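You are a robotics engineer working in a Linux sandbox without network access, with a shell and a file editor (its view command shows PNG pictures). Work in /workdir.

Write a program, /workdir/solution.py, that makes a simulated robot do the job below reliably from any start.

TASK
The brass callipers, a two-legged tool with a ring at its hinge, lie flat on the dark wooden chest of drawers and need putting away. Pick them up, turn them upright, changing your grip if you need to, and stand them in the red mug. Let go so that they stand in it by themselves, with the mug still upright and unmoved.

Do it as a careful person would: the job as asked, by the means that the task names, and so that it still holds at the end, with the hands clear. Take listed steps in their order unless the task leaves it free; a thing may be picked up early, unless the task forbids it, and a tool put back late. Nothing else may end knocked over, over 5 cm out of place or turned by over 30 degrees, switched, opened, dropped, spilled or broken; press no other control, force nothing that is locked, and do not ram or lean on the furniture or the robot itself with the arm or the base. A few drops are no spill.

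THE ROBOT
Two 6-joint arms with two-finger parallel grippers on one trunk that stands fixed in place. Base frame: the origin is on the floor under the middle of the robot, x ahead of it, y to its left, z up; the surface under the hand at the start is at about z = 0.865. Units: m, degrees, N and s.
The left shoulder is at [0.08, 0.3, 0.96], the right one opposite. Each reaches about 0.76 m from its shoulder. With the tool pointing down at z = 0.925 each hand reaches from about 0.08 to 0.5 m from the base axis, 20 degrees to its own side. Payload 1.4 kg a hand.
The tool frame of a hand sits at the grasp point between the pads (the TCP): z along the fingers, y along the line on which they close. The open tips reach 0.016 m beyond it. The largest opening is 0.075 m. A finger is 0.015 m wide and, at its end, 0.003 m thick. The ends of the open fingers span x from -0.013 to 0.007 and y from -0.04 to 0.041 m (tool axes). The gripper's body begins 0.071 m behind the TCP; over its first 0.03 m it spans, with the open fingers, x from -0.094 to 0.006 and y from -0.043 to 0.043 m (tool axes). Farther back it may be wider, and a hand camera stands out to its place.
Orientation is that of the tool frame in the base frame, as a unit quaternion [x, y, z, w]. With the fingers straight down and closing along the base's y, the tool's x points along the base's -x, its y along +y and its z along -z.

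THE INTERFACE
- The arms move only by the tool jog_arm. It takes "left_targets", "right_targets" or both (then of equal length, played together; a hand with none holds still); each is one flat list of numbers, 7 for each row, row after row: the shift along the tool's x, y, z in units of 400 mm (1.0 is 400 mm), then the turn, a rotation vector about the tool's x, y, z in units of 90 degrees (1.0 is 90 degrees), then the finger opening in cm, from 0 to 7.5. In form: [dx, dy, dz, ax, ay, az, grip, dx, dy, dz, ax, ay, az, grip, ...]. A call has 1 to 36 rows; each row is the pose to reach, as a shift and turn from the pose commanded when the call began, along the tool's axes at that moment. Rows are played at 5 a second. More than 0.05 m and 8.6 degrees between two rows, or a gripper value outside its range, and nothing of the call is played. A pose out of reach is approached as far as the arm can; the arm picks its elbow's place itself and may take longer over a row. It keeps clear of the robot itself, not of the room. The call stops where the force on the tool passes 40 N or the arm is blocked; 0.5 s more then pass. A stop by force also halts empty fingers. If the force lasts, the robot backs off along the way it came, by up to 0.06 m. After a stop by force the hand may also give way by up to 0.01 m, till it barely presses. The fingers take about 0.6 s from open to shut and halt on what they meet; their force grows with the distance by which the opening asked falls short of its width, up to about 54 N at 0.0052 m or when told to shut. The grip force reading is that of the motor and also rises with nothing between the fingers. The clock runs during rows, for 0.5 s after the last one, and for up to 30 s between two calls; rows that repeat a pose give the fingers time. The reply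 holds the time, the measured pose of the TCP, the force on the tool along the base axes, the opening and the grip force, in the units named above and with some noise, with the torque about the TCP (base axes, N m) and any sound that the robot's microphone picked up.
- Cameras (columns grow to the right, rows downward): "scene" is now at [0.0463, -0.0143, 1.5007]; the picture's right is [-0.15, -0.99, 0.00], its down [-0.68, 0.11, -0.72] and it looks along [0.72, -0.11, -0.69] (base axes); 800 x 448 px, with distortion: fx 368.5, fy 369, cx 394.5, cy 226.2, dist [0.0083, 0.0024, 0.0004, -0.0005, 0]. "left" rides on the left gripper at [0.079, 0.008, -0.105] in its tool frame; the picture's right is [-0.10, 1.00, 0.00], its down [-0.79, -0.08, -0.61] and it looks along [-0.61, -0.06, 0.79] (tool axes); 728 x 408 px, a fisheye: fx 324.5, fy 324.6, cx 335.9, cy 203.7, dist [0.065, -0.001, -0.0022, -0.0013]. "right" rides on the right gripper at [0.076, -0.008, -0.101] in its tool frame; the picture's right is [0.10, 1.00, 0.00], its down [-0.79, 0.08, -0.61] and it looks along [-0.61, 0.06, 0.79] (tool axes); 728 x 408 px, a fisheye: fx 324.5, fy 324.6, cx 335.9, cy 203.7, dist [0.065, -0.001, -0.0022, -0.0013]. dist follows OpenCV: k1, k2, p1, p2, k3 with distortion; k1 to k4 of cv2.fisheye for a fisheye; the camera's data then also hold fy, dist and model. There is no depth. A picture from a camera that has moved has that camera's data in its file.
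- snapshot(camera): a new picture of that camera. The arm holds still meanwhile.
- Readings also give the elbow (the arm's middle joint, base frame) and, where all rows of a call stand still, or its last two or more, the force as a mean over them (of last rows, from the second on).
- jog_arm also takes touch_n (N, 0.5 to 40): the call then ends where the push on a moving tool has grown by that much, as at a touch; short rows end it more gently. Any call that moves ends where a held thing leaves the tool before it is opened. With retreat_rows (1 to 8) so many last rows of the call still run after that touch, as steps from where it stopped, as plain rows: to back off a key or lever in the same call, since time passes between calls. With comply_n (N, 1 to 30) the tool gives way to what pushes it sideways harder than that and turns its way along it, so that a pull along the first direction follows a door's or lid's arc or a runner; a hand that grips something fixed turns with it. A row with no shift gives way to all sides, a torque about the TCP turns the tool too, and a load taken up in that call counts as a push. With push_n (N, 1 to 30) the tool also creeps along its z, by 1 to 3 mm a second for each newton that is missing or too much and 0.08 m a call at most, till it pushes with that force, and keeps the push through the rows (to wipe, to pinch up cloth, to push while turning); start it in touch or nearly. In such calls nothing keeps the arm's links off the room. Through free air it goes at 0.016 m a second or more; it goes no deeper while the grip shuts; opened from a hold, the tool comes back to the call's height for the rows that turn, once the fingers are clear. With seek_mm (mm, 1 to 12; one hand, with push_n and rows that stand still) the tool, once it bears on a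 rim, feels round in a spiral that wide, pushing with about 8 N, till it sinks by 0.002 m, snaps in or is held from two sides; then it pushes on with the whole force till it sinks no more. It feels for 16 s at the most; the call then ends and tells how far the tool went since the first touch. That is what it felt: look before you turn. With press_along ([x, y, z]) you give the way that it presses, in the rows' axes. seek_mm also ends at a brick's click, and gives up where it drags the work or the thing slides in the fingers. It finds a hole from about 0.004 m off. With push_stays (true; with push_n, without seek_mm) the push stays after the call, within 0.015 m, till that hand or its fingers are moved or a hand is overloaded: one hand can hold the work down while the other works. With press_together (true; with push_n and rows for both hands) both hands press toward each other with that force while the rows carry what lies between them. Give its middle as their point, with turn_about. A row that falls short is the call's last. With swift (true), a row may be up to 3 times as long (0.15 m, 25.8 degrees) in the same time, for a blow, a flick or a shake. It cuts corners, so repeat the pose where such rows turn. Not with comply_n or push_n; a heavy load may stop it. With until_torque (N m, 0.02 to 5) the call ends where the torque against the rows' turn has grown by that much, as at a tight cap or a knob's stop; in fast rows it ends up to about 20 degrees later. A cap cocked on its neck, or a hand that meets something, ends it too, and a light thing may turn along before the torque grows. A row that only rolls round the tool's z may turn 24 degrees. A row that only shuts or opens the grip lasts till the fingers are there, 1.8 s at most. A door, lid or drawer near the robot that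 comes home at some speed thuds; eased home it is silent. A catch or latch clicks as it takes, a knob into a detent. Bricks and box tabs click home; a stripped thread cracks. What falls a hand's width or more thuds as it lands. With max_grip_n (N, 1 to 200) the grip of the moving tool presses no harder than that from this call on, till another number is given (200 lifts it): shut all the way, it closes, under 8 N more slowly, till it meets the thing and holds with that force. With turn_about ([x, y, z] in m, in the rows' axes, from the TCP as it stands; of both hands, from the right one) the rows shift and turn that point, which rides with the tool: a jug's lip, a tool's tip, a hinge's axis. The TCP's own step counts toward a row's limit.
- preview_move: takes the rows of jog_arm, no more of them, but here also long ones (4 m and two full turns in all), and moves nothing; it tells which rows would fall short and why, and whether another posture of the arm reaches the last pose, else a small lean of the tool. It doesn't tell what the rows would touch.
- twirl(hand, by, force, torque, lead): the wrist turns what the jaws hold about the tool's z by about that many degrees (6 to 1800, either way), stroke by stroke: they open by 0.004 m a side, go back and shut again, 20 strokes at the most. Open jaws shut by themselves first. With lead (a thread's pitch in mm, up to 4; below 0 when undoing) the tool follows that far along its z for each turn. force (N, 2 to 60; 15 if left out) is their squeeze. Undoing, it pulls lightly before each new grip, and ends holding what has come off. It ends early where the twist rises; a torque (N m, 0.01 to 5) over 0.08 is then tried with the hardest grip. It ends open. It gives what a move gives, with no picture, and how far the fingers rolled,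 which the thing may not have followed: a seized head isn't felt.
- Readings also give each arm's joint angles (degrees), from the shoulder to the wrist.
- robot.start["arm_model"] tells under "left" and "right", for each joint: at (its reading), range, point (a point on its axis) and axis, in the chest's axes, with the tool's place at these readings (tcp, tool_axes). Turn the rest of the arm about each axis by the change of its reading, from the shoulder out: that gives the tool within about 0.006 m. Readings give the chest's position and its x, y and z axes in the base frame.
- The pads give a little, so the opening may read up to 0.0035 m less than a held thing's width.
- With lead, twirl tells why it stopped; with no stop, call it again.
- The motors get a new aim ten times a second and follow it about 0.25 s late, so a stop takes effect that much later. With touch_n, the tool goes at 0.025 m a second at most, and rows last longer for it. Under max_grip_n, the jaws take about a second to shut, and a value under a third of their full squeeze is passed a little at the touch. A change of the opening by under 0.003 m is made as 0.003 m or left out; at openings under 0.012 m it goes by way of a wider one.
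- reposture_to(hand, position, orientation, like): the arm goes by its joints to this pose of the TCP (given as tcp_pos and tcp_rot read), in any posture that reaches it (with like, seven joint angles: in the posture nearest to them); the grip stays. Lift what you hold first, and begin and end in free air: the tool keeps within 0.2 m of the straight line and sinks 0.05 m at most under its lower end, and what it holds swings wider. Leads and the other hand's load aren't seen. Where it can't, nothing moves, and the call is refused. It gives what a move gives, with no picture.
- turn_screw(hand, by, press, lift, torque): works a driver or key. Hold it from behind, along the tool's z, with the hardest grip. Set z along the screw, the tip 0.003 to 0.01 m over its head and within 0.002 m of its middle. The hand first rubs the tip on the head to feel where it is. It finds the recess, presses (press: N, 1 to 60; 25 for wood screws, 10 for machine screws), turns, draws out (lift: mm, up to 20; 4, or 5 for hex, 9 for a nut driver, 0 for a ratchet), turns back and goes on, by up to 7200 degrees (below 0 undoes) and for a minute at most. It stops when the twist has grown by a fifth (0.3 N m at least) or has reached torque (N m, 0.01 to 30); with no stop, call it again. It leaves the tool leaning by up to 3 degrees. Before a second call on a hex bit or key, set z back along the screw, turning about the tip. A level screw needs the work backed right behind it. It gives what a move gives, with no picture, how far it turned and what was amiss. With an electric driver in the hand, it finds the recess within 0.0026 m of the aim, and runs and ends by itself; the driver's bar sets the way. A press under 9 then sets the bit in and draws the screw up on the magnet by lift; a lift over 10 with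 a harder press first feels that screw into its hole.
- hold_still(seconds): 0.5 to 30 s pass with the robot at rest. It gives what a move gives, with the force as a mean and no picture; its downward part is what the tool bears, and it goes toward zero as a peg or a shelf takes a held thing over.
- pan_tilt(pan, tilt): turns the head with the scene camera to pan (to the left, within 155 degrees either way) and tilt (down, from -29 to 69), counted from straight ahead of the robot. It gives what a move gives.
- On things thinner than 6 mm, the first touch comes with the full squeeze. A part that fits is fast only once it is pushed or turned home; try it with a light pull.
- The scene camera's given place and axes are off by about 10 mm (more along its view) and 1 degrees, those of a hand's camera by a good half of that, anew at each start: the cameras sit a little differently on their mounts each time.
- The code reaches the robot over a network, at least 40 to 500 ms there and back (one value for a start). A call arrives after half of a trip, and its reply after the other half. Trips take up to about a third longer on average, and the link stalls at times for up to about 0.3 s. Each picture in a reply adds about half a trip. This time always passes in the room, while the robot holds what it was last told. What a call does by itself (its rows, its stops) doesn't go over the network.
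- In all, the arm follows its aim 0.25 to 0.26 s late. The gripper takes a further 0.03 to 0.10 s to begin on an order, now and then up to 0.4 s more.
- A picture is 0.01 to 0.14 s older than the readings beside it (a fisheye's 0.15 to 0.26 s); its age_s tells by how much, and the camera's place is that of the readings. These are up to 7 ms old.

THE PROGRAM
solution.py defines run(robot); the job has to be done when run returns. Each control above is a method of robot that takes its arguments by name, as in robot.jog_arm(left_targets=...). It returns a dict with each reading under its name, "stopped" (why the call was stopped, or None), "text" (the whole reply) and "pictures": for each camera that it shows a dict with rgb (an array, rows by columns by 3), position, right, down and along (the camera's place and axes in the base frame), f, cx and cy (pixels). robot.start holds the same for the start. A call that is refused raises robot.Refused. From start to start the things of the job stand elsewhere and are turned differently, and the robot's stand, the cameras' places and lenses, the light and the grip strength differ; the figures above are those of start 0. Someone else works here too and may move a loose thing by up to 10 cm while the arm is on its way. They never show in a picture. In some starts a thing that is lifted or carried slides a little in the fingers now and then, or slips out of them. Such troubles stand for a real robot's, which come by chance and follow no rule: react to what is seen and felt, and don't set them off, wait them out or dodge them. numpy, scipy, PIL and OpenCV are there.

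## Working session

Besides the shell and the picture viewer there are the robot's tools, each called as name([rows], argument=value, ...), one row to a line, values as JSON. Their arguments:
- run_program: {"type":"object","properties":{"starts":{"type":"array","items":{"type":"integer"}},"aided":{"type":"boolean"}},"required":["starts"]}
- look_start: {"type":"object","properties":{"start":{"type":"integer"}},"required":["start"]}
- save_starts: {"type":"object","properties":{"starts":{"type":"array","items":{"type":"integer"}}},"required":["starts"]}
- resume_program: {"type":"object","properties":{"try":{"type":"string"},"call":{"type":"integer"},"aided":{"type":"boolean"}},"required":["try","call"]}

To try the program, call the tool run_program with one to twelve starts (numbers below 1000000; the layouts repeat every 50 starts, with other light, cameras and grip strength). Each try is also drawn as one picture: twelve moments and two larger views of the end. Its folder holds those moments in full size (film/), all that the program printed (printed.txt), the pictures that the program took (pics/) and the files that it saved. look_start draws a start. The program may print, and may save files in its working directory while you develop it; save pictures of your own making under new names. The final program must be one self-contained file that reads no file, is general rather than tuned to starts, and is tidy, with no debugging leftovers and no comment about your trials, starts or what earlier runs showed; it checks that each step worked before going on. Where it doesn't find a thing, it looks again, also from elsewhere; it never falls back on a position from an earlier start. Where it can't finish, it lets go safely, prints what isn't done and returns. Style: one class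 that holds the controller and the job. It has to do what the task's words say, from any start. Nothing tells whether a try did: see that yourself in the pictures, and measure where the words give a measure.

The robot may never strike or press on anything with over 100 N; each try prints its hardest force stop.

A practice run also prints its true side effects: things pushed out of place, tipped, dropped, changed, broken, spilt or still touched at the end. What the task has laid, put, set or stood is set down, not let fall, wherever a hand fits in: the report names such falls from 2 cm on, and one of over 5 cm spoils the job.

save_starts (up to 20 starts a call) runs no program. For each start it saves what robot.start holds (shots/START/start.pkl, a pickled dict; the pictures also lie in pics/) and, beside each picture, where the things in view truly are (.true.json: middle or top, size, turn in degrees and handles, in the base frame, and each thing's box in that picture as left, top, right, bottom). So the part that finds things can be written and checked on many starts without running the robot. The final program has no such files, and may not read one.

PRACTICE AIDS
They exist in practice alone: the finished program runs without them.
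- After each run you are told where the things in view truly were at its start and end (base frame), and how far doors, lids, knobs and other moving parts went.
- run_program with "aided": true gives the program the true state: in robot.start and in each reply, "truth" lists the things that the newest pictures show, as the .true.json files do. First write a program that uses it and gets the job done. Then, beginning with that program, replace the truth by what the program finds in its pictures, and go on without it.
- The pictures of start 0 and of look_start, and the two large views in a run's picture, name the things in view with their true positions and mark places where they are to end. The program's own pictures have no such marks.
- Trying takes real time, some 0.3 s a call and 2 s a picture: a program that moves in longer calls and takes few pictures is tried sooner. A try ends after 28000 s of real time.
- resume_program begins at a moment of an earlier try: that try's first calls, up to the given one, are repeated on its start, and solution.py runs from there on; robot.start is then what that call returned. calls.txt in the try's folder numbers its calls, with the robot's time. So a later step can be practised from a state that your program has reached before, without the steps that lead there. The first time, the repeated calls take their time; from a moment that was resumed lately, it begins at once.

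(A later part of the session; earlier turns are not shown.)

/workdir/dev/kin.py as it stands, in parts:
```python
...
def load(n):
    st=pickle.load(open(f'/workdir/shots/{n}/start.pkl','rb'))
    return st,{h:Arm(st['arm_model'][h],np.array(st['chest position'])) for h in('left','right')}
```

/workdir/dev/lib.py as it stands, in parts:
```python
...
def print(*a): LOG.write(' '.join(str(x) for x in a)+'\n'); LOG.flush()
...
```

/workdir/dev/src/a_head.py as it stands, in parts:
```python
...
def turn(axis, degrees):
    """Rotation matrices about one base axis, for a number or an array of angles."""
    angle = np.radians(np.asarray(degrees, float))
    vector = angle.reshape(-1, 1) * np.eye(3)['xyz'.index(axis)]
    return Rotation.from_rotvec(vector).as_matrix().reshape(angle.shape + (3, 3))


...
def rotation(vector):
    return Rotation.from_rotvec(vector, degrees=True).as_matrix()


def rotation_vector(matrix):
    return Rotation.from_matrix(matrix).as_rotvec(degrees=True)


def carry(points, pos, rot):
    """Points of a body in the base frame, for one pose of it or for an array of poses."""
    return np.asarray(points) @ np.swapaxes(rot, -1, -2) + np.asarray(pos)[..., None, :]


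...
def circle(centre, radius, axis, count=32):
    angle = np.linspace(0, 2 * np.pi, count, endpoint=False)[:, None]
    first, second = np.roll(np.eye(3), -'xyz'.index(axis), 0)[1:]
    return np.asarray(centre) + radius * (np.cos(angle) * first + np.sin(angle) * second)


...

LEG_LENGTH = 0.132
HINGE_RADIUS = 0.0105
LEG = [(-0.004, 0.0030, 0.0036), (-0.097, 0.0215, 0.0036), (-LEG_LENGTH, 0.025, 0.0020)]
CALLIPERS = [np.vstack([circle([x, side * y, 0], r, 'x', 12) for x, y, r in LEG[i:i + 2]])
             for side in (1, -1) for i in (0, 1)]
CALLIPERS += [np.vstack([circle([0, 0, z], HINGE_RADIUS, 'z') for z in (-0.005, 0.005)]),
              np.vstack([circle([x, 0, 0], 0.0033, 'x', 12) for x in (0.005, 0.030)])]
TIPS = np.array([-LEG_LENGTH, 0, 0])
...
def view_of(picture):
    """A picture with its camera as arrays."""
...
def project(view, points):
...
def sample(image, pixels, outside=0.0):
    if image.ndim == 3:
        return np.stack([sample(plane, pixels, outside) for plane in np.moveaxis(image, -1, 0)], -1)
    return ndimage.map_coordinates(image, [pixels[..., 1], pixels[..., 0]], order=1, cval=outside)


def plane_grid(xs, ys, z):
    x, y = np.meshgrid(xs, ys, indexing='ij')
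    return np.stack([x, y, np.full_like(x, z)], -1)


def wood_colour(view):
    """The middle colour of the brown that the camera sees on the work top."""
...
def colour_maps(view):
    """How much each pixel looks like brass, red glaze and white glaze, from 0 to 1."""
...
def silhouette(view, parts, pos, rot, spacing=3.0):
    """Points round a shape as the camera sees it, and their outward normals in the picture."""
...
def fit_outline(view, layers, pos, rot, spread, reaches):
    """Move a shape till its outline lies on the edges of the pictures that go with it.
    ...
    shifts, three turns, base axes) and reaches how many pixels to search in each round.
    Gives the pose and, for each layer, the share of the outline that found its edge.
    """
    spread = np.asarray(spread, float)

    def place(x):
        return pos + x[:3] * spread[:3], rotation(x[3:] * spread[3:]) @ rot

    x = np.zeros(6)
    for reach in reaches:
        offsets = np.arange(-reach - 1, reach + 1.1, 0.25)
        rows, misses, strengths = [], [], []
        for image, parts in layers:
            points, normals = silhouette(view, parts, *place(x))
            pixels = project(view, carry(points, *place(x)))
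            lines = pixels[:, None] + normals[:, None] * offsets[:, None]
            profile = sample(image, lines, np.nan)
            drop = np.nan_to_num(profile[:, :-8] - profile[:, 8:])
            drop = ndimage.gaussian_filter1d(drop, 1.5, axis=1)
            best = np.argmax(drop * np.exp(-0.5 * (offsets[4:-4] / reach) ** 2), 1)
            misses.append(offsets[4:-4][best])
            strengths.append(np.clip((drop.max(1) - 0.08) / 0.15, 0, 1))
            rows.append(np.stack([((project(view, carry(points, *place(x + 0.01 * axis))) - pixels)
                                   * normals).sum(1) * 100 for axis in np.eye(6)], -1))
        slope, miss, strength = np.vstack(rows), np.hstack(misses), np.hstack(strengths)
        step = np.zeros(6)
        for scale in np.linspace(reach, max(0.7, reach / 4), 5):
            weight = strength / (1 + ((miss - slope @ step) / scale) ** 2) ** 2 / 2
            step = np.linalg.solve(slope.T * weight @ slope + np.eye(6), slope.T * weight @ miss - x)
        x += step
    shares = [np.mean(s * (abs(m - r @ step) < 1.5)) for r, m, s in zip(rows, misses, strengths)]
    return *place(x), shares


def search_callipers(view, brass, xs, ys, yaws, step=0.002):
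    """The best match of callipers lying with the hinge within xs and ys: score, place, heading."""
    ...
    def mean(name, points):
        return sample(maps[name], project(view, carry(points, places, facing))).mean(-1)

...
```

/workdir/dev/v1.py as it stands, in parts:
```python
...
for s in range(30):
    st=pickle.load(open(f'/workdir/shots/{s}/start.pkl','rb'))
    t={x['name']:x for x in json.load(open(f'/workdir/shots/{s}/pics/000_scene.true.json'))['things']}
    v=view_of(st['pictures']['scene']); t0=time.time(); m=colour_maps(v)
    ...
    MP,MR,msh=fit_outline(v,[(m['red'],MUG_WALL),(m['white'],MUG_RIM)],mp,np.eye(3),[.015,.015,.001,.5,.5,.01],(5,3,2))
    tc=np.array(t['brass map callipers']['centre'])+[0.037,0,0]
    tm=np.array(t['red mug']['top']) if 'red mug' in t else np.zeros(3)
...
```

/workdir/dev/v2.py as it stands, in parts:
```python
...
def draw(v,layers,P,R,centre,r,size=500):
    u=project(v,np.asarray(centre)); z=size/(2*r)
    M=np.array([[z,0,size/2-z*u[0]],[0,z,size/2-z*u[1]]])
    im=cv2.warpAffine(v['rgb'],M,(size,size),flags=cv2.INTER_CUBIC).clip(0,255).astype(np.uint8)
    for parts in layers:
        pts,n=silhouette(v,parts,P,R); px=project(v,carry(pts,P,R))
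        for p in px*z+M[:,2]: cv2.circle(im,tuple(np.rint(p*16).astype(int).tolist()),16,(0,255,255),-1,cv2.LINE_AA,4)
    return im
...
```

View /workdir/dev/z.png

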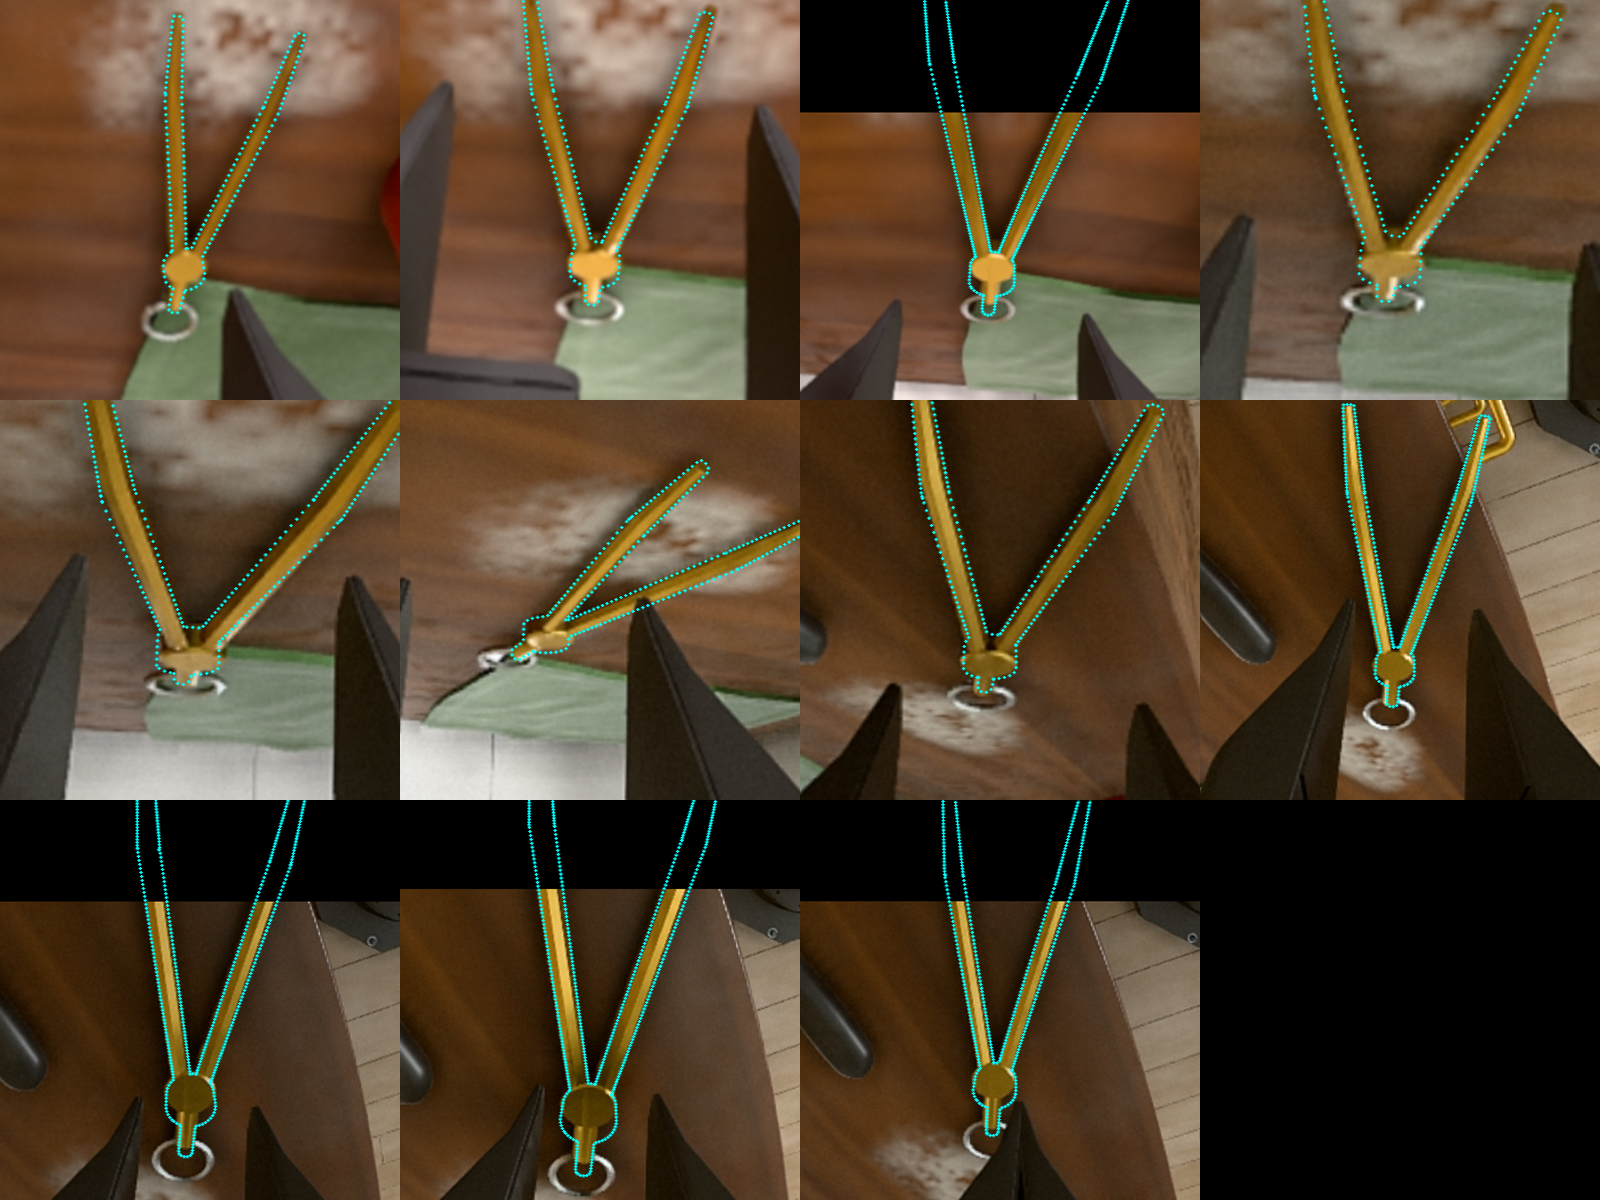

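```bash
cd /workdir && cat > dev/v3.py <<'E'
import sys,time,pickle,json; sys.path.insert(0,'/workdir/dev/src'); sys.path.insert(0,'/workdir/dev')
from a_head import *
from v2 import draw
from scipy.optimize import minimize
def shape(p):
    ry,kx,ky,r,ty,tr,hr,hz,se,sr=np.array(p)/1000
    LEG=[(-0.004,ry,r),(-kx,ky,r),(-0.132,ty,tr)]
    C=[np.vstack([circle([x, side * y, 0], r, 'x', 12) for x, y, r in LEG[i:i + 2]]) for side in (1, -1) for i in (0, 1)]
    C+=[np.vstack([circle([0, 0, z], hr, 'z') for z in (hz-0.001, hz)]),np.vstack([circle([x, 0, 0], sr, 'x', 12) for x in (0.005, se)])]
    return C
D=[]
p0=np.array([3,97,21.5,3.6,25,2,10.5,5,30,3.3])
for run,ids in (('003_start0',(3,6,9)),('006_start4',(2,6,20)),('008_start4',(12,14,17,19,23))):
    L=pickle.load(open(f'/workdir/runs/{run}/log.pkl','rb'))
    for i in ids:
        r=L[i][1]; v=view_of(r['pictures']['right']); m=colour_maps(v); t=[x for x in r['truth'] if 'callip' in x['name']][0]
        y0=t['yaw']+90; h=np.array(t['centre'])+0.04*turn('z',y0)[:,0]
        sc,p,yaw=search_callipers(v,m['brass'],(h[0]-.06,h[0]+.06),(h[1]-.06,h[1]+.06),y0+np.arange(-30,31,2))
        P,R,sh=fit_outline(v,[(m['brass'],shape(p0))],p,turn('z',yaw),[.02,.02,.012,3,3,5],(12,10,7,5,3,2))
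        D.append([v,m['brass'],P,R,h,y0])
def cost(p):
    C=shape(p); c=0
    for d in D:
        v,b,P,R=d[:4]
        P,R,sh=fit_outline(v,[(b,C)],P,R,[.02,.02,.02,5,5,5],(3,2))
        pts,n=silhouette(v,C,P,R,1.5); px=project(v,carry(pts,P,R))
        e=sample(b,px-n*1.0,np.nan)-sample(b,px+n*1.0,np.nan)
        w=np.where(pts[:,0]>-0.012,3,1)[np.isfinite(e)]
        c-=np.average(e[np.isfinite(e)],weights=w)
    return c/len(D)
p=p0.copy(); st=np.array([.4,3,.4,.15,.4,.2,.3,.7,1.5,.2]); best=cost(p)
for it in range(6):
    for i in range(len(p)):
        for sg in (1,-1):
            q=p.copy(); q[i]+=sg*st[i]; c=cost(q)
            if c<best: p,best=q,c; break
    for d in D: d[2],d[3],_=fit_outline(d[0],[(d[1],shape(p))],d[2],d[3],[.02,.02,.02,5,5,5],(4,3,2))
    best=cost(p); print(it,np.round(p,2),best,flush=True)
    if it>=2: st*=0.65
ims=[]
for v,b,P,R,h,y0 in D:
    print(np.round((P-h)*1000,1),np.round(rotation_vector(R@turn('z',-y0)),1))
    ext=np.linalg.norm(project(v,P+0.05*R[:,0])-project(v,P-0.135*R[:,0]))
    ims.append(draw(v,[shape(p)],P,R,P-0.04*R[:,0],min(130,ext*0.62),400))
while len(ims)%4: ims.append(ims[0]*0)
cv2.imwrite('/workdir/dev/z.png',np.vstack([np.hstack(ims[i:i+4]) for i in range(0,len(ims),4)])[...,::-1])
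E
time python3 dev/v3.py
```

```text
0 [ 3.4 97.  21.9  3.6 25.4  2.  10.2  4.3 30.   3.5] -0.3003433597489041
1 [ 3.8  94.   21.5   3.45 25.8   1.8  10.5   3.6  30.    3.7 ] -0.32325503314801607
2 [ 4.2  94.   21.5   3.45 25.8   1.8  10.2   2.9  28.5   3.9 ] -0.3536023425398802
3 [ 4.46 94.   21.5   3.45 25.8   1.8  10.4   2.9  28.5   4.03] -0.3564340521369307
4 [ 4.63 95.27 21.5   3.45 25.8   1.8  10.4   2.9  28.5   4.11] -0.360213239322438
5 [ 4.63 95.27 21.5   3.45 25.91  1.8  10.4   2.9  28.5   4.17] -0.3595905407114352
[ 20.9  -2.6 -17.2] [-3.4 -4.3 -0.3]
[ 19.5  -2.  -12.9] [-1.7 -4.6 -0.2]
[ 0.1 -3.9  3.5] [-0.6 -5.1 -0.5]
[6.  0.8 4.1] [-1.4 -3.6 -0.1]
[ 2.1 -0.5  2. ] [-2.5 -2.4 -1.1]
[ 3.8 -0.7  1.3] [-2.4 -1.4 -1.4]
[ 1.8 -0.7 -5.7] [-4.1 -4.1 -0.8]
[-5.  -8.8  5.9] [-3.1 -2.8  0.1]
[ -7.  -10.9  14.8] [-2.1 -5.1  0.1]
[-5.7 -7.4 10.7] [-3.9 -7.1 -0. ]
[ -9.4 -16.2  19.9] [-3.3 -7.3 -0.1]
real	0m17.854s
user	0m17.455s
sys	0m0.247s
```

View /workdir/dev/z.png

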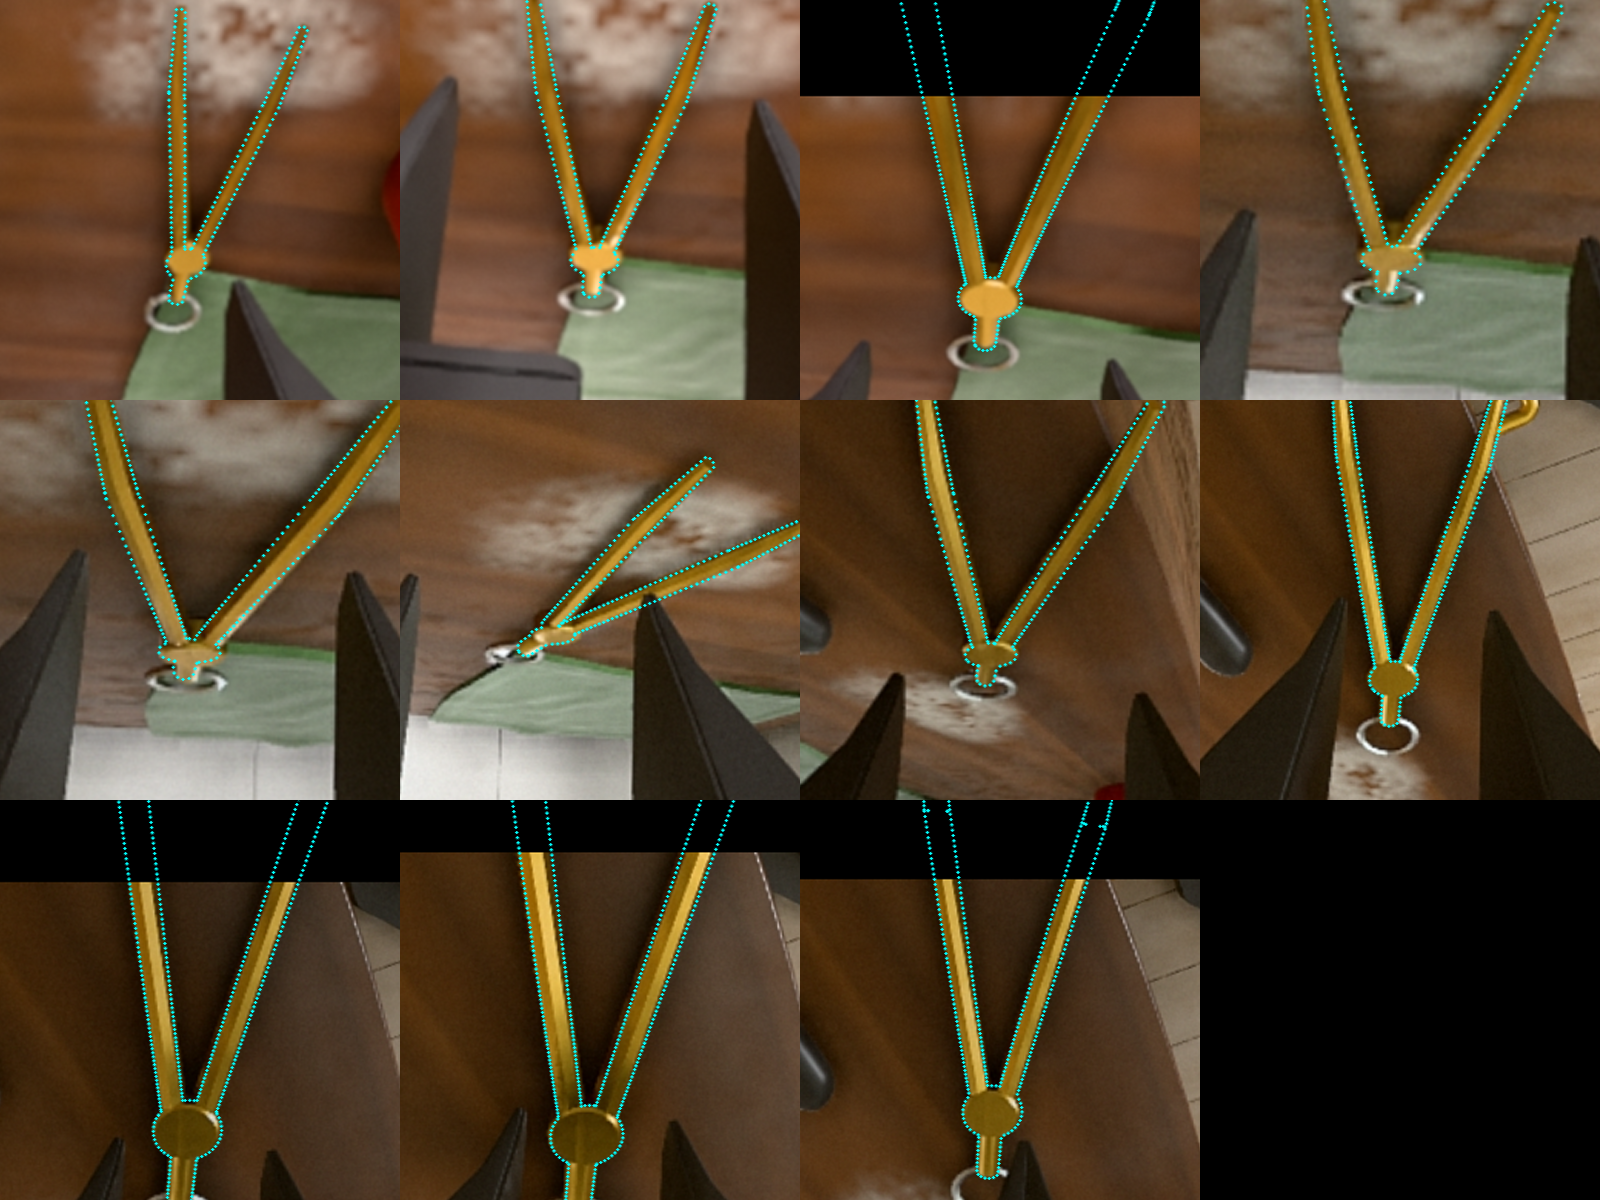

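```bash
cd /workdir && cat > dev/v4.py <<'E'
import sys,time,pickle,json; sys.path.insert(0,'/workdir/dev/src')
from a_head import *
acc=0; accb=0
g=plane_grid(np.arange(-0.15,0.07,0.00025),np.arange(-0.04,0.04,0.00025),0)
for s in range(30):
    st=pickle.load(open(f'/workdir/shots/{s}/start.pkl','rb'))
    v=view_of(st['pictures']['scene']); m=colour_maps(v)
    t={x['name']:x for x in json.load(open(f'/workdir/shots/{s}/pics/000_scene.true.json'))['things']}
    h=np.array(t['brass map callipers']['centre'])+[0.037,0,0]
    sc,p,yaw=search_callipers(v,m['brass'],(h[0]-.05,h[0]+.05),(h[1]-.05,h[1]+.05),np.arange(-6,7,2))
    P,R,sh=fit_outline(v,[(m['brass'],CALLIPERS)],p+[0,0,0.003],turn('z',yaw)@turn('y',-2),[.01,.01,.0001,.05,.05,5],(3,2,2))
    px=project(v,g@R.T+P)
    acc=acc+sample(v['rgb'],px); accb=accb+sample(m['brass'],px)
acc/=30; accb/=30
xs=g[:,0,0]*1000; ys=g[0,:,1]*1000
for x in (-134,-132,-130,-126,-120,-110,-100,-95,-90,-80,-60,-40,-25,-15,0,15,25):
    r=accb[np.argmin(abs(xs-x))]; r=np.clip(r-0.3*r.max(),0,1)
    print(x,[round(float((r*ys)[k].sum()/r[k].sum()),2) for k in (ys<0,ys>0)],round(float(r.max()/0.7),2))
im=np.vstack([np.transpose(acc*1.5,(1,0,2)),np.repeat(accb.T[...,None]*255,3,2)]).clip(0,255).astype(np.uint8).copy()
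im=cv2.resize(im,None,fx=1.6,fy=1.6)
for x in range(-140,70,10): cv2.line(im,(int((x+150)*6.4),500),(int((x+150)*6.4),524 if x%50 else 560),(0,255,255),1)
cv2.imwrite('/workdir/dev/z.png',im[...,::-1])
E
python3 dev/v4.py
```

```text
-134 [-20.53, 22.74] 0.12
-132 [-22.18, 24.4] 0.16
-130 [-23.41, 24.35] 0.21
-126 [-24.08, 24.07] 0.31
-120 [-23.68, 23.52] 0.41
-110 [-22.46, 22.61] 0.51
-100 [-21.19, 21.3] 0.57
-95 [-20.16, 20.47] 0.61
-90 [-19.3, 19.63] 0.66
-80 [-17.72, 17.84] 0.69
-60 [-14.05, 14.2] 0.72
-40 [-10.53, 10.91] 0.73
-25 [-7.89, 8.28] 0.76
-15 [-5.45, 5.58] 0.82
0 [-5.24, 6.87] 0.95
15 [-2.67, 2.73] 0.96
25 [-2.74, 2.61] 0.84
```

View /workdir/dev/z.png

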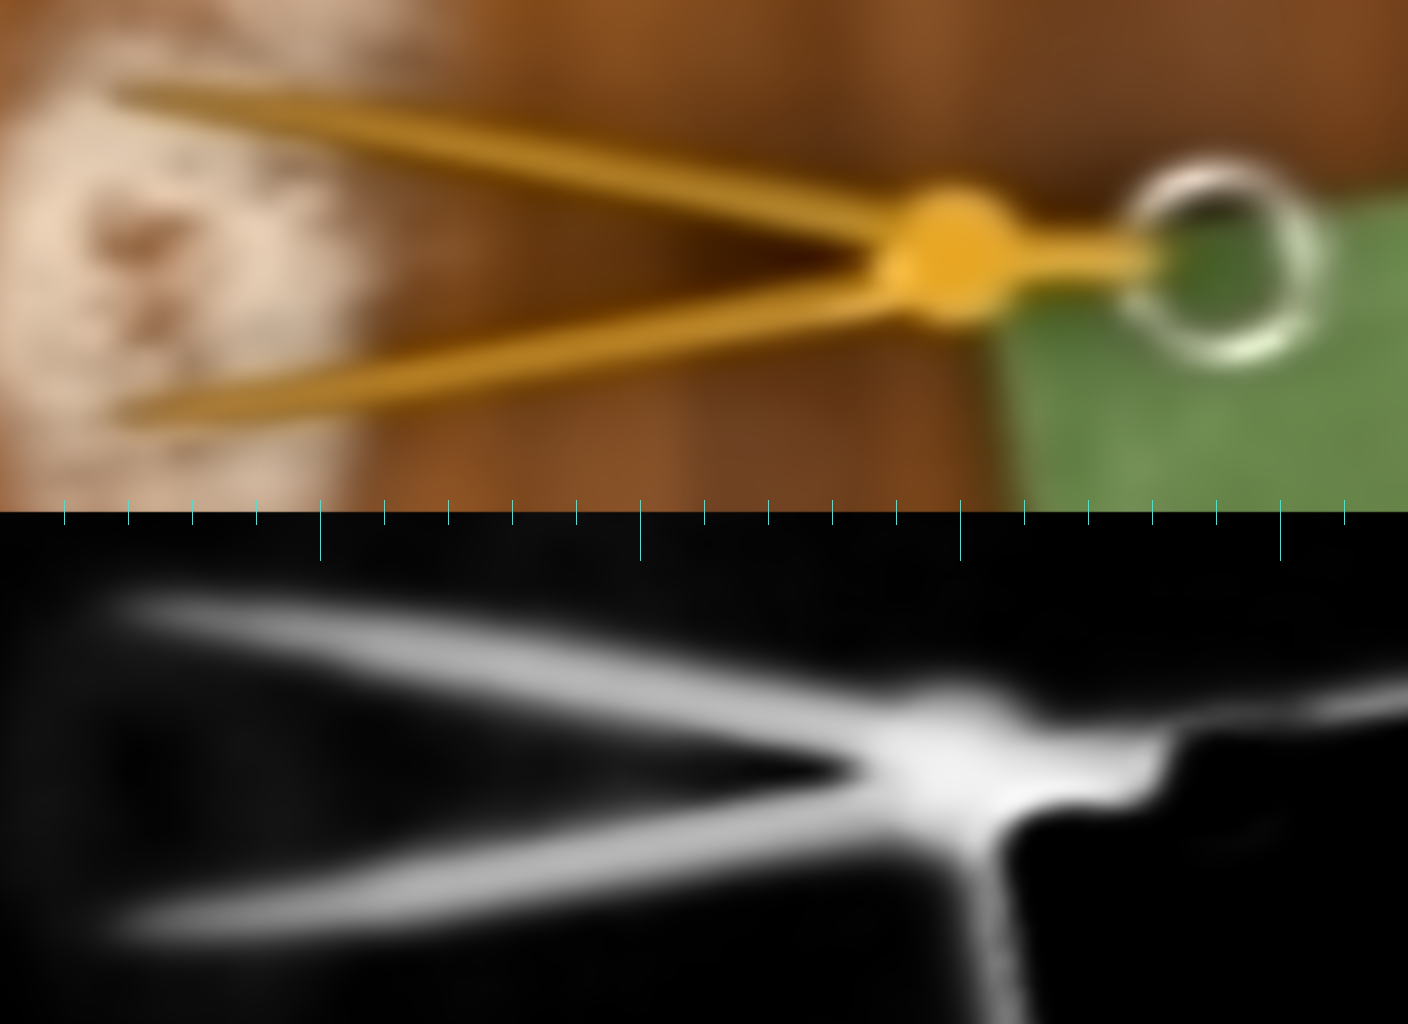

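```bash
cd /workdir && python3 - <<'E'
import re
s=open('dev/src/a_head.py').read()
s=s.replace("LEG_LENGTH = 0.132","LEG_LENGTH = 0.1295")
s=s.replace("LEG = [(-0.004, 0.0030, 0.0036), (-0.097, 0.0215, 0.0036), (-LEG_LENGTH, 0.025, 0.0020)]","LEG = [(-0.004, 0.0048, 0.0035), (-0.095, 0.0210, 0.0035), (-LEG_LENGTH, 0.0248, 0.0018)]")
s=s.replace("for z in (-0.005, 0.005)]),\n              np.vstack([circle([x, 0, 0], 0.0033, 'x', 12) for x in (0.005, 0.030)])]","for z in (0.0035, 0.0045)]),\n              np.vstack([circle([x, 0, 0], 0.0038, 'x', 12) for x in (0.005, 0.031)])]")
s=s.replace("rotation(x[3:] * spread[3:]) @ rot","rotation(x[3:6] * spread[3:]) @ rot")
s=s.replace("    x = np.zeros(6)\n","    x = np.zeros(7)               # the pose's change, then how far blur moves all edges out\n")
s=s.replace("""            misses.append(offsets[4:-4][best])
""","""            misses.append(offsets[4:-4][best] - 0.5 * x[6])
""")
s=s.replace("""            rows.append(np.stack([((project(view, carry(points, *place(x + 0.01 * axis))) - pixels)
                                   * normals).sum(1) * 100 for axis in np.eye(6)], -1))
""","""            moved = [project(view, carry(points, *place(x + 0.01 * e))) for e in np.eye(7)[:6]]
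            rows.append(np.c_[((moved - pixels) * normals).sum(-1).T * 100, np.full(len(best), 0.5)])
""")
s=s.replace("step = np.zeros(6)","step = np.zeros(7)").replace("slope + np.eye(6)","slope + np.eye(7)")
open('dev/src/a_head.py','w').write(s)
s=open('dev/v3.py').read()
s=s.replace("ry,kx,ky,r,ty,tr,hr,hz,se,sr=np.array(p)/1000","hx,kx,r,tr,hr,hz,se,sr=np.array(p)/1000; ry=0.0048; ky=ry+0.178*(kx-0.004); ty=0.0248")
s=s.replace("(-0.132,ty,tr)","(-0.1295,ty,tr)").replace("circle([0, 0, z], hr","circle([hx, 0, z], hr")
s=s.replace("p0=np.array([3,97,21.5,3.6,25,2,10.5,5,30,3.3])","p0=np.array([0,95,3.5,1.8,10.5,4.5,31,3.8])").replace("st=np.array([.4,3,.4,.15,.4,.2,.3,.7,1.5,.2])","st=np.array([.7,2,.15,.2,.3,.5,1.2,.2])")
s=s.replace("P,R,sh=fit_outline(v,[(b,C)],P,R,[.02,.02,.02,5,5,5],(3,2))","P,R,sh=fit_outline(v,[(b,C)],P,R,[.02,.02,.01,3,3,5],(3,2))")
s=s.replace("for d in D: d[2],d[3],_=fit_outline(d[0],[(d[1],shape(p))],d[2],d[3],[.02,.02,.02,5,5,5],(4,3,2))","for d in D: d[2],d[3],_=fit_outline(d[0],[(d[1],shape(p))],d[2],d[3],[.02,.02,.01,3,3,5],(4,3,2))")
open('dev/v3.py','w').write(s)
E
python3 dev/v3.py; python3 dev/v2.py
python3 - <<'E'
import sys; sys.path.insert(0,'/workdir/dev/src')
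from a_head import *
import pickle
ims=[]
for s in (0,4,7,11):
    st=pickle.load(open(f'/workdir/shots/{s}/start.pkl','rb'))
    for h in ('right','left'):
        v=view_of(st['pictures'][h]); p=np.array(st[h+'_tcp_pos']); R=Rotation.from_quat(st[h+'_tcp_rot']).as_matrix()
        im=v['rgb'].clip(0,255).astype(np.uint8).copy()
        for sg in (1,-1):
            u=project(v,p+R@[0.006,sg*0.039,0.016]); cv2.circle(im,tuple(np.rint(u).astype(int).tolist()),2,(0,255,255),-1)
        ims.append(im[90:408,100:600])
cv2.imwrite('/workdir/dev/z.png',np.vstack([np.hstack(ims[i:i+3]) for i in (0,3)]+[np.hstack(ims[6:]+[ims[0]*0])])[...,::-1])
E
```

```text
0 [-0.7 97.   3.5  1.8 10.8  4.  32.2  4. ] -0.3559768821038079
1 [ 0.  97.   3.5  1.8 11.1  3.5 32.2  4.2] -0.3648045958827355
2 [ 0.   97.    3.65  1.6  11.4   3.5  33.4   4.4 ] -0.36860634790234365
3 [ 0.45 97.    3.65  1.73 11.4   3.5  33.4   4.53] -0.37095370824152096
4 [ 0.16 96.16  3.65  1.81 11.53  3.5  33.4   4.61] -0.3740204944210541
5 [ 0.16 96.7   3.69  1.81 11.61  3.5  33.4   4.67] -0.3767073189645418
[ 19.2  -1.5 -20. ] [ 1.  -2.3  0.7]
[ 23.   -1.5 -17.2] [ 3.  -2.4  0.5]
[16.3 -3.5 -7.6] [ 0.  -2.6 -0.3]
[-1.7  0.4  5.9] [-1.  -2.5 -0.1]
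[-3.4  0.1  3.9] [-2.  -2.2 -0.6]
[1.2 0.5 0.6] [-0.6 -1.1 -0.6]
[-0.1 -4.7 -6.4] [-4.6 -1.7 -0.6]
[-2.6 -4.4 -1.2] [-5.4 -1.1  0.3]
[-3.5 -4.2  2.8] [-5.8 -3.2  0.3]
[-3.2 -2.5  2.1] [-4.4 -1.6  0.4]
[-3.9 -7.9  3.6] [-6.5 -4.7  0. ]
003_start0 3 0.71 [ 2. -8. -2.] 0.0 [ 16.9  -2.9 -15.7] [-1.1 -2.7  0.3] [0.92]
003_start0 6 0.67 [-12.   0.  -2.] 2.0 [ 20.4  -1.6 -15.4] [ 1.  -2.7  0.3] [0.9]
003_start0 9 0.44 [12. -6. -2.] -2.0 [ 1.8 -3.8  1.5] [-0.1 -3.5 -0.3] [0.44]
006_start4 2 0.65 [ 8.  0. -2.] 0.0 [-1.3  0.5  5.7] [-0.8 -2.4 -0. ] [0.88]
006_start4 6 0.62 [ 0.  0. -2.] 0.0 [-3.4 -0.3  3.5] [-2.  -2.  -0.8] [0.87]
006_start4 20 0.68 [-6.  4.  0.] 2.0 [1.4 0.3 0.5] [-0.6 -1.1 -0.8] [0.94]
008_start4 12 0.66 [ -4. -10.   0.] 0.0 [-0.3 -4.8 -6.4] [-4.  -0.6 -0.5] [0.91]
008_start4 14 0.67 [0. 0. 0.] 0.0 [-2.5 -4.2 -1.8] [-4.6  0.8  0.3] [0.95]
008_start4 17 0.43 [0. 6. 0.] 2.0 [-6.2 -9.3 11. ] [-2.2 -0.9  0.4] [0.51]
008_start4 19 0.43 [0. 8. 0.] 2.0 [-6.5 -8.8 11.2] [-1.9 -0.6  0.4] [0.48]
008_start4 23 0.48 [0. 2. 0.] 2.0 [ -6.2 -11.3  10.4] [-1.7 -0.2  0.2] [0.58]
```

View /workdir/dev/z.png

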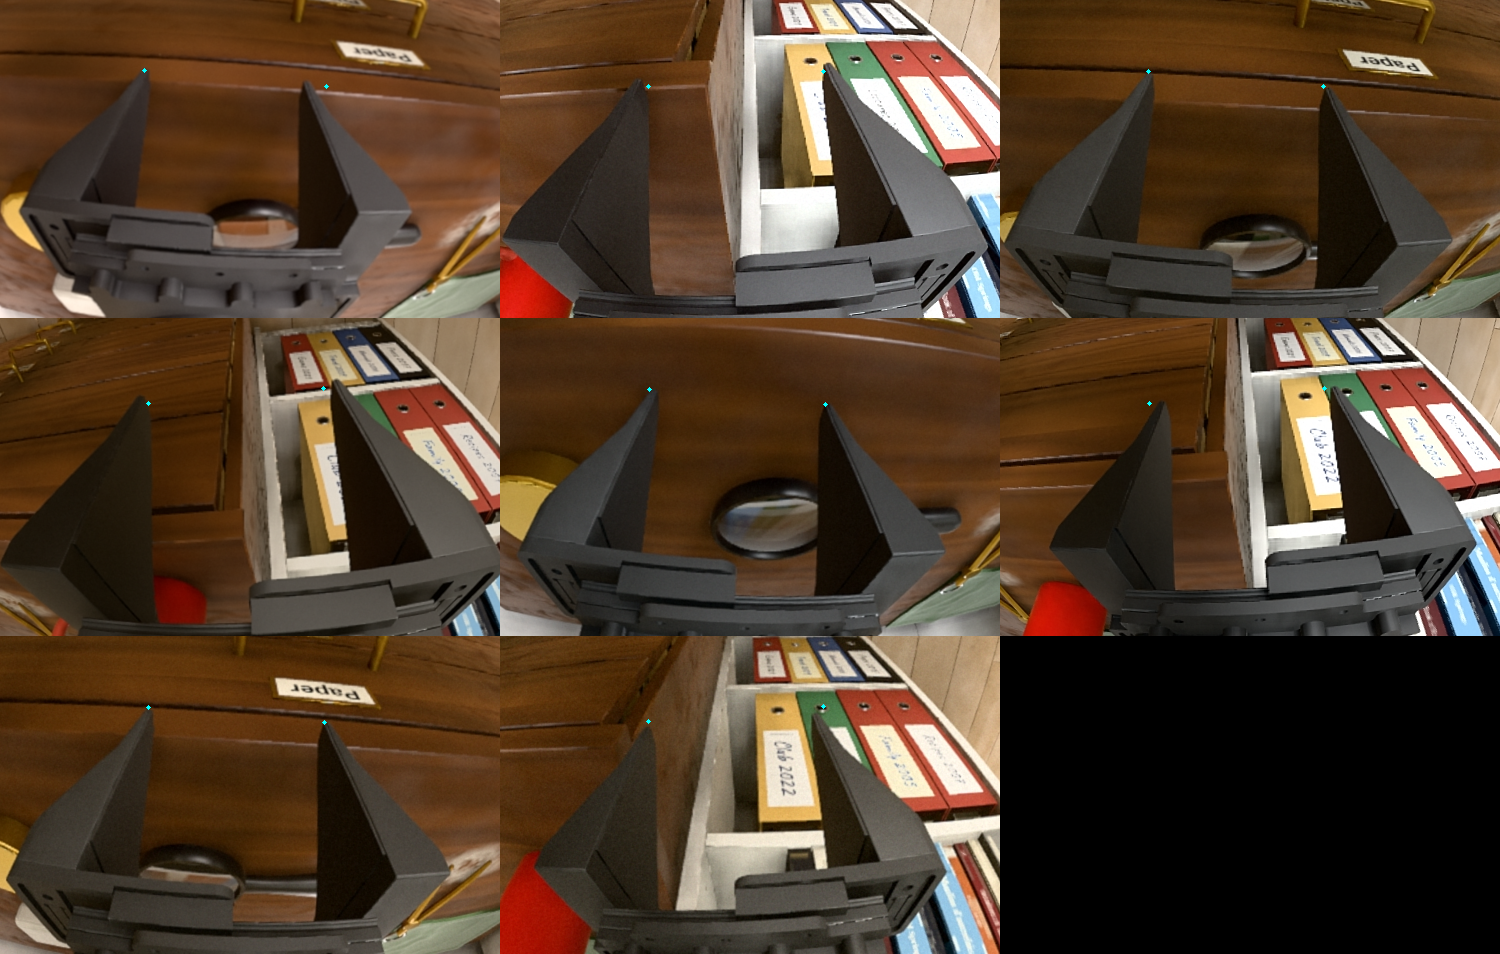

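```bash
cd /workdir && cat > dev/v5.py <<'E'
import sys,time,pickle,json; sys.path.insert(0,'/workdir/dev/src'); sys.path.insert(0,'/workdir/dev')
from a_head import *
from v2 import draw
def fingers(gap,p):
    xa,xb,t0,z1,xc,t1,xe,t2,zr=np.array(p)/1000
    S=[(0.016,xa+0.002,xb-0.002,t0*0.6),(0.016-zr,xa,xb,t0),(z1,xc,0.006,t1),(-0.055,xe,0.006,t2)]
    return [np.array([[x,s*(gap/2+y),z] for z,a,b,t in part for x in (a,b) for y in (0,t)]) for s in (1,-1) for part in (S[:3],S[2:])]
def fmap(v):
    r,g,b=np.moveaxis(cv2.GaussianBlur(v['rgb'],(0,0),0.8),-1,0); w=wood_colour(v)
    ws=(w[0]-w[2])/(w[0]+w[2]+20)
    sat=(np.maximum(r,g)-b)/(r+b+20)
    return np.clip(np.minimum(1.3-1.3*sat/ws,(2.2*w[0]-g)/w[0]),0,1).astype(np.float32)
def coarse(v,f,parts,p,R):
    pts,n=silhouette(v,parts,p,R,6); k=pts[:,2]>-0.045; pts,n=pts[k],n[k]
    g=np.stack(np.meshgrid(np.arange(-.016,.0161,.002),np.arange(-.016,.0161,.002),np.arange(-.024,.0241,.006)),-1).reshape(-1,3)@v['rot'].T
    px=project(v,carry(pts,p+g,R)); sc=(sample(f,px-3*n)-sample(f,px+3*n)).mean(1)
    return p+g[sc.argmax()],sc.max()
if __name__=='__main__':
  p0=np.array([-9,5,3,-18,-22,11,-45,24,2.])
  D=[]
  for s in range(30):
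    st=pickle.load(open(f'/workdir/shots/{s}/start.pkl','rb'))
    for h in ('right',):
        v=view_of(st['pictures'][h]); p=np.array(st[h+'_tcp_pos']); R=Rotation.from_quat(st[h+'_tcp_rot']).as_matrix(); f=fmap(v)
        P,sc=coarse(v,f,fingers(0.075,p0),p,R)
        D.append([v,f,P,R,p,R,sc])
  def cost(p,upd=False):
    C=fingers(0.075,p); c=0; E=[]
    for d in D:
        v,f,P,R,pp,RR,_=d
        P,R,sh=fit_outline(v,[(f,C)],P,RR,[.01,.01,.01,.5,.5,.5],(6,4,2) if upd else (3,2))
        if upd: d[2]=P
        pts,n=silhouette(v,C,P,R,2); px=project(v,carry(pts,P,R))
        e=sample(f,px-n*1.5)-sample(f,px+n*1.5); k=pts[:,2]>-0.05
        c-=np.average(e[k],weights=np.where(pts[k,2]>0.011,4,1)); E.append(np.r_[(P-pp)@RR*1000,sh])
    E=np.array(E)
    if upd: print('mean',E.mean(0).round(2),'sd',E.std(0).round(2),'min share',E[:,3].min())
    return c/len(D)+0.002*np.sum(E[:,:3].mean(0)**2)
  p=p0.copy(); stp=np.array([2,1,.6,3,2,1,3,1.5,.7]); cost(p,True); best=cost(p)
  for it in range(8):
    for i in range(len(p)):
        for sg in (1,-1):
            q=p.copy(); q[i]+=sg*stp[i]; c=cost(q)
            if c<best: p,best=q,c; break
    cost(p,True); best=cost(p); print(it,np.round(p,2),best,flush=True)
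    if it>=3: stp*=0.65
  ims=[draw(v,[fingers(0.075,p)],P,R,P+R@[0,0,-0.02],190,520)[60:420] for v,f,P,R,*_ in D[:9]]
  cv2.imwrite('/workdir/dev/z.png',np.vstack([np.hstack(ims[i:i+3]) for i in range(0,len(ims),3)])[...,::-1])
E
time python3 dev/v5.py
```

```text
mean [ 0.23  0.49 -0.23  0.44] sd [4.   3.58 6.15 0.04] min share 0.36607223749160767
mean [0.38 0.51 0.24 0.48] sd [4.05 3.62 5.91 0.03] min share 0.4113777279853821
0 [ -7.    6.    3.  -18.  -24.   10.  -42.   25.5   2. ] -0.3696433277861921
mean [ 0.58  0.49 -0.45  0.49] sd [4.09 3.62 5.72 0.03] min share 0.4301837384700775
1 [ -5.    6.    2.4 -18.  -26.   10.  -39.   27.    2. ] -0.3916578473173808
mean [ 0.99  0.52 -1.35  0.51] sd [4.03 3.6  5.68 0.03] min share 0.45034486055374146
2 [ -5.    6.    2.4 -15.  -26.    9.  -36.   25.5   1.3] -0.4100647867978499
mean [ 1.04  0.52 -1.7   0.5 ] sd [3.97 3.61 5.62 0.03] min share 0.4561598002910614
3 [ -5.    6.    2.4 -15.  -26.    9.  -33.   25.5   0.6] -0.40392955520517276
mean [ 1.12  0.51 -2.21  0.51] sd [4.01 3.6  5.34 0.02] min share 0.4751265048980713
4 [ -5.     6.     2.4  -13.05 -26.     8.35 -31.05  26.48   0.6 ] -0.409171145880538
mean [ 1.15  0.5  -2.59  0.51] sd [4.06 3.64 5.47 0.02] min share 0.47475767135620117
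5 [ -4.16   6.     2.4  -11.78 -26.84   7.93 -29.78  27.11   0.6 ] -0.4146505705659838
mean [ 0.98  0.51 -2.74  0.52] sd [4.06 3.64 5.54 0.02] min share 0.4759480953216553
6 [ -3.61   6.     2.4  -10.96 -26.3    7.93 -28.96  27.11   0.6 ] -0.4189631010835608
mean [ 0.94  0.52 -2.77  0.52] sd [4.06 3.63 5.53 0.02] min share 0.4803801476955414
7 [ -3.61   6.18   2.51 -10.96 -26.3    7.93 -28.42  27.11   0.6 ] -0.42085283384845124
real	0m51.016s
user	0m50.146s
sys	0m0.553s
```

View /workdir/dev/z.png

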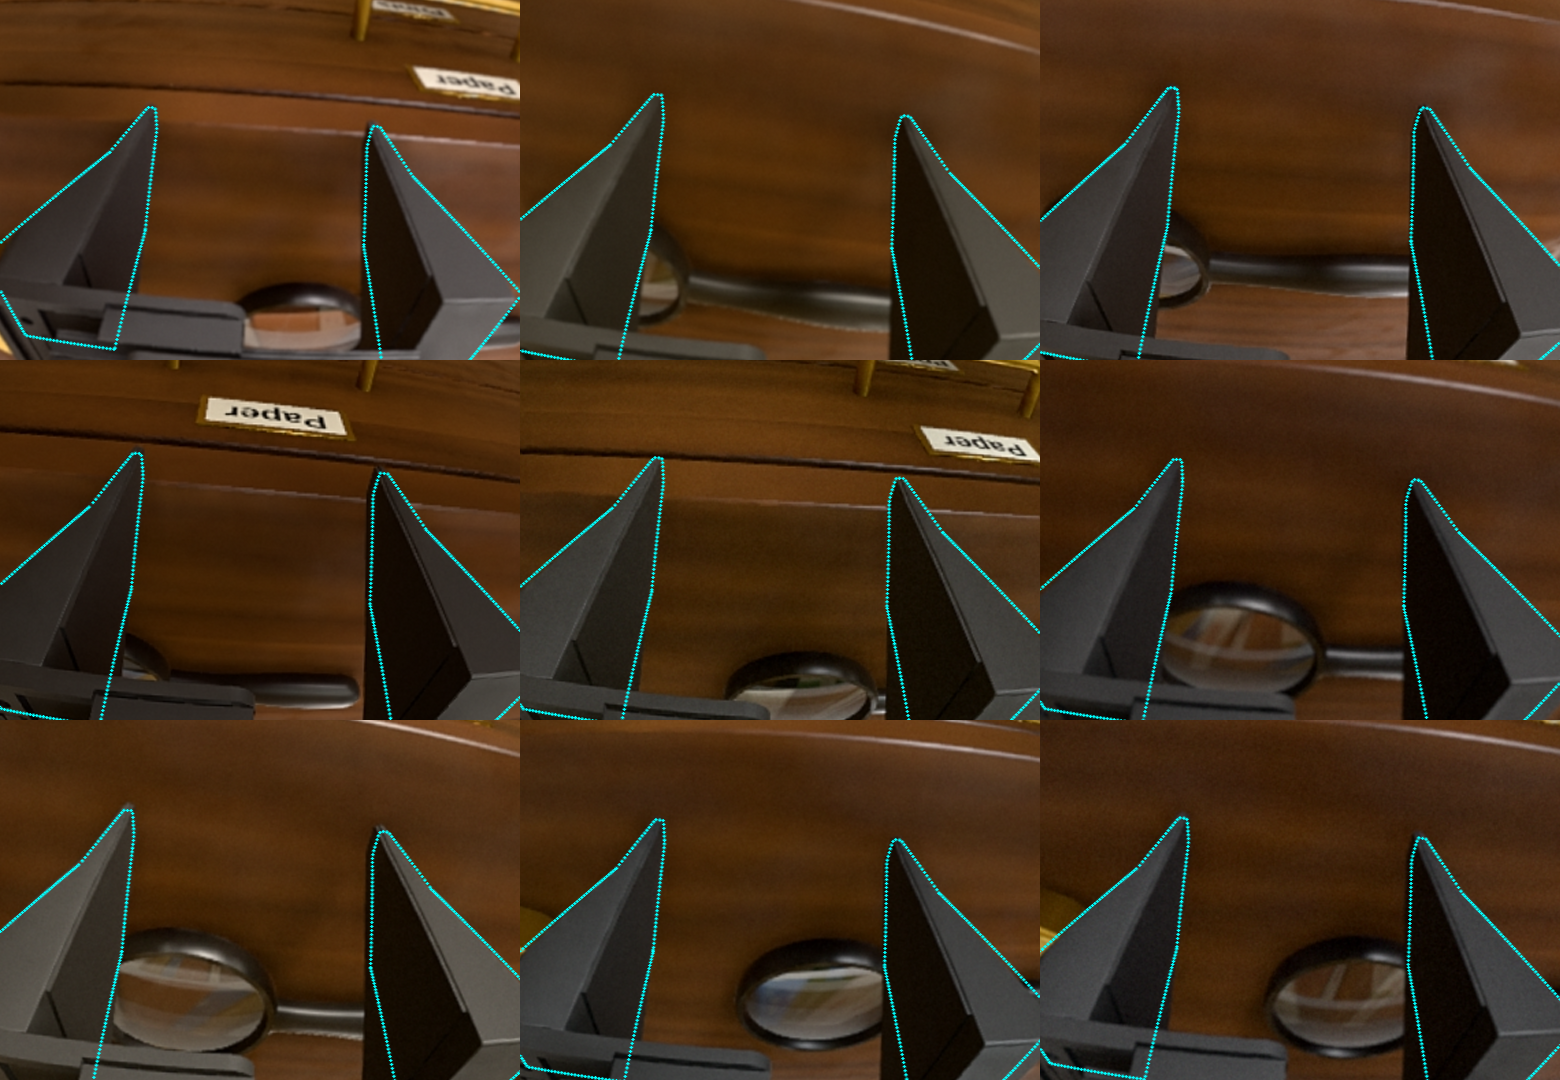

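```bash
cd /workdir && python3 - <<'E'
s=open('dev/v5.py').read()
a=s.index("def fingers"); b=s.index("def fmap")
s=s[:a]+'''def fingers(gap,p):
    xa,xb,t0,xc,t1,xd,t2,xe,t3,xf=np.array(p)/1000
    S=[(0.016,xa,xb,t0),(0.0145,xc,xf,t1),(0.006,xd,xf,t2),(-0.016,xe,xf,t3)]
    return [np.array([[x,s*(gap/2+y),z] for z,a,b,t in S for x in (a,b) for y in (0,t)]) for s in (1,-1)]
'''+s[b:]
s=s.replace("p0=np.array([-9,5,3,-18,-22,11,-45,24,2.])","p0=np.array([-2,4,1.8,-5,2.8,-12,4.6,-29,9.,5.5])").replace("stp=np.array([2,1,.6,3,2,1,3,1.5,.7])","stp=np.array([1.5,1,.4,1.5,.4,1.5,.4,2,.6,.8])")
s=s.replace("k=pts[:,2]>-0.05\n","k=pts[:,2]>-0.0155\n").replace("k=pts[:,2]>-0.045","k=pts[:,2]>-0.0155").replace("0.002*np.sum","0.004*np.sum")
s=s.replace("P+R@[0,0,-0.02],190,520)[60:420]","P+R@[0,0,0.0],120,520)[130:390]").replace("D[:9]","D[:15]").replace("range(8)","range(10)")
open('dev/v5.py','w').write(s)
E
time python3 dev/v5.py | tail -4
```

```text
mean [ 0.98  0.6  -1.11  0.5 ] sd [4.14 3.66 5.78 0.05] min share 0.4393154978752136
8 [  5.39   5.42   2.9    2.85   2.4  -12.42   4.2  -25.55   8.83   5.5 ] -0.520319167066204
mean [ 0.99  0.6  -1.13  0.5 ] sd [4.14 3.66 5.76 0.05] min share 0.43114158511161804
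9 [  5.39   5.42   2.87   2.96   2.4  -12.42   4.2  -25.55   8.83   5.5 ] -0.5205219203957686
real	0m31.723s
user	0m31.178s
sys	0m0.341s
```

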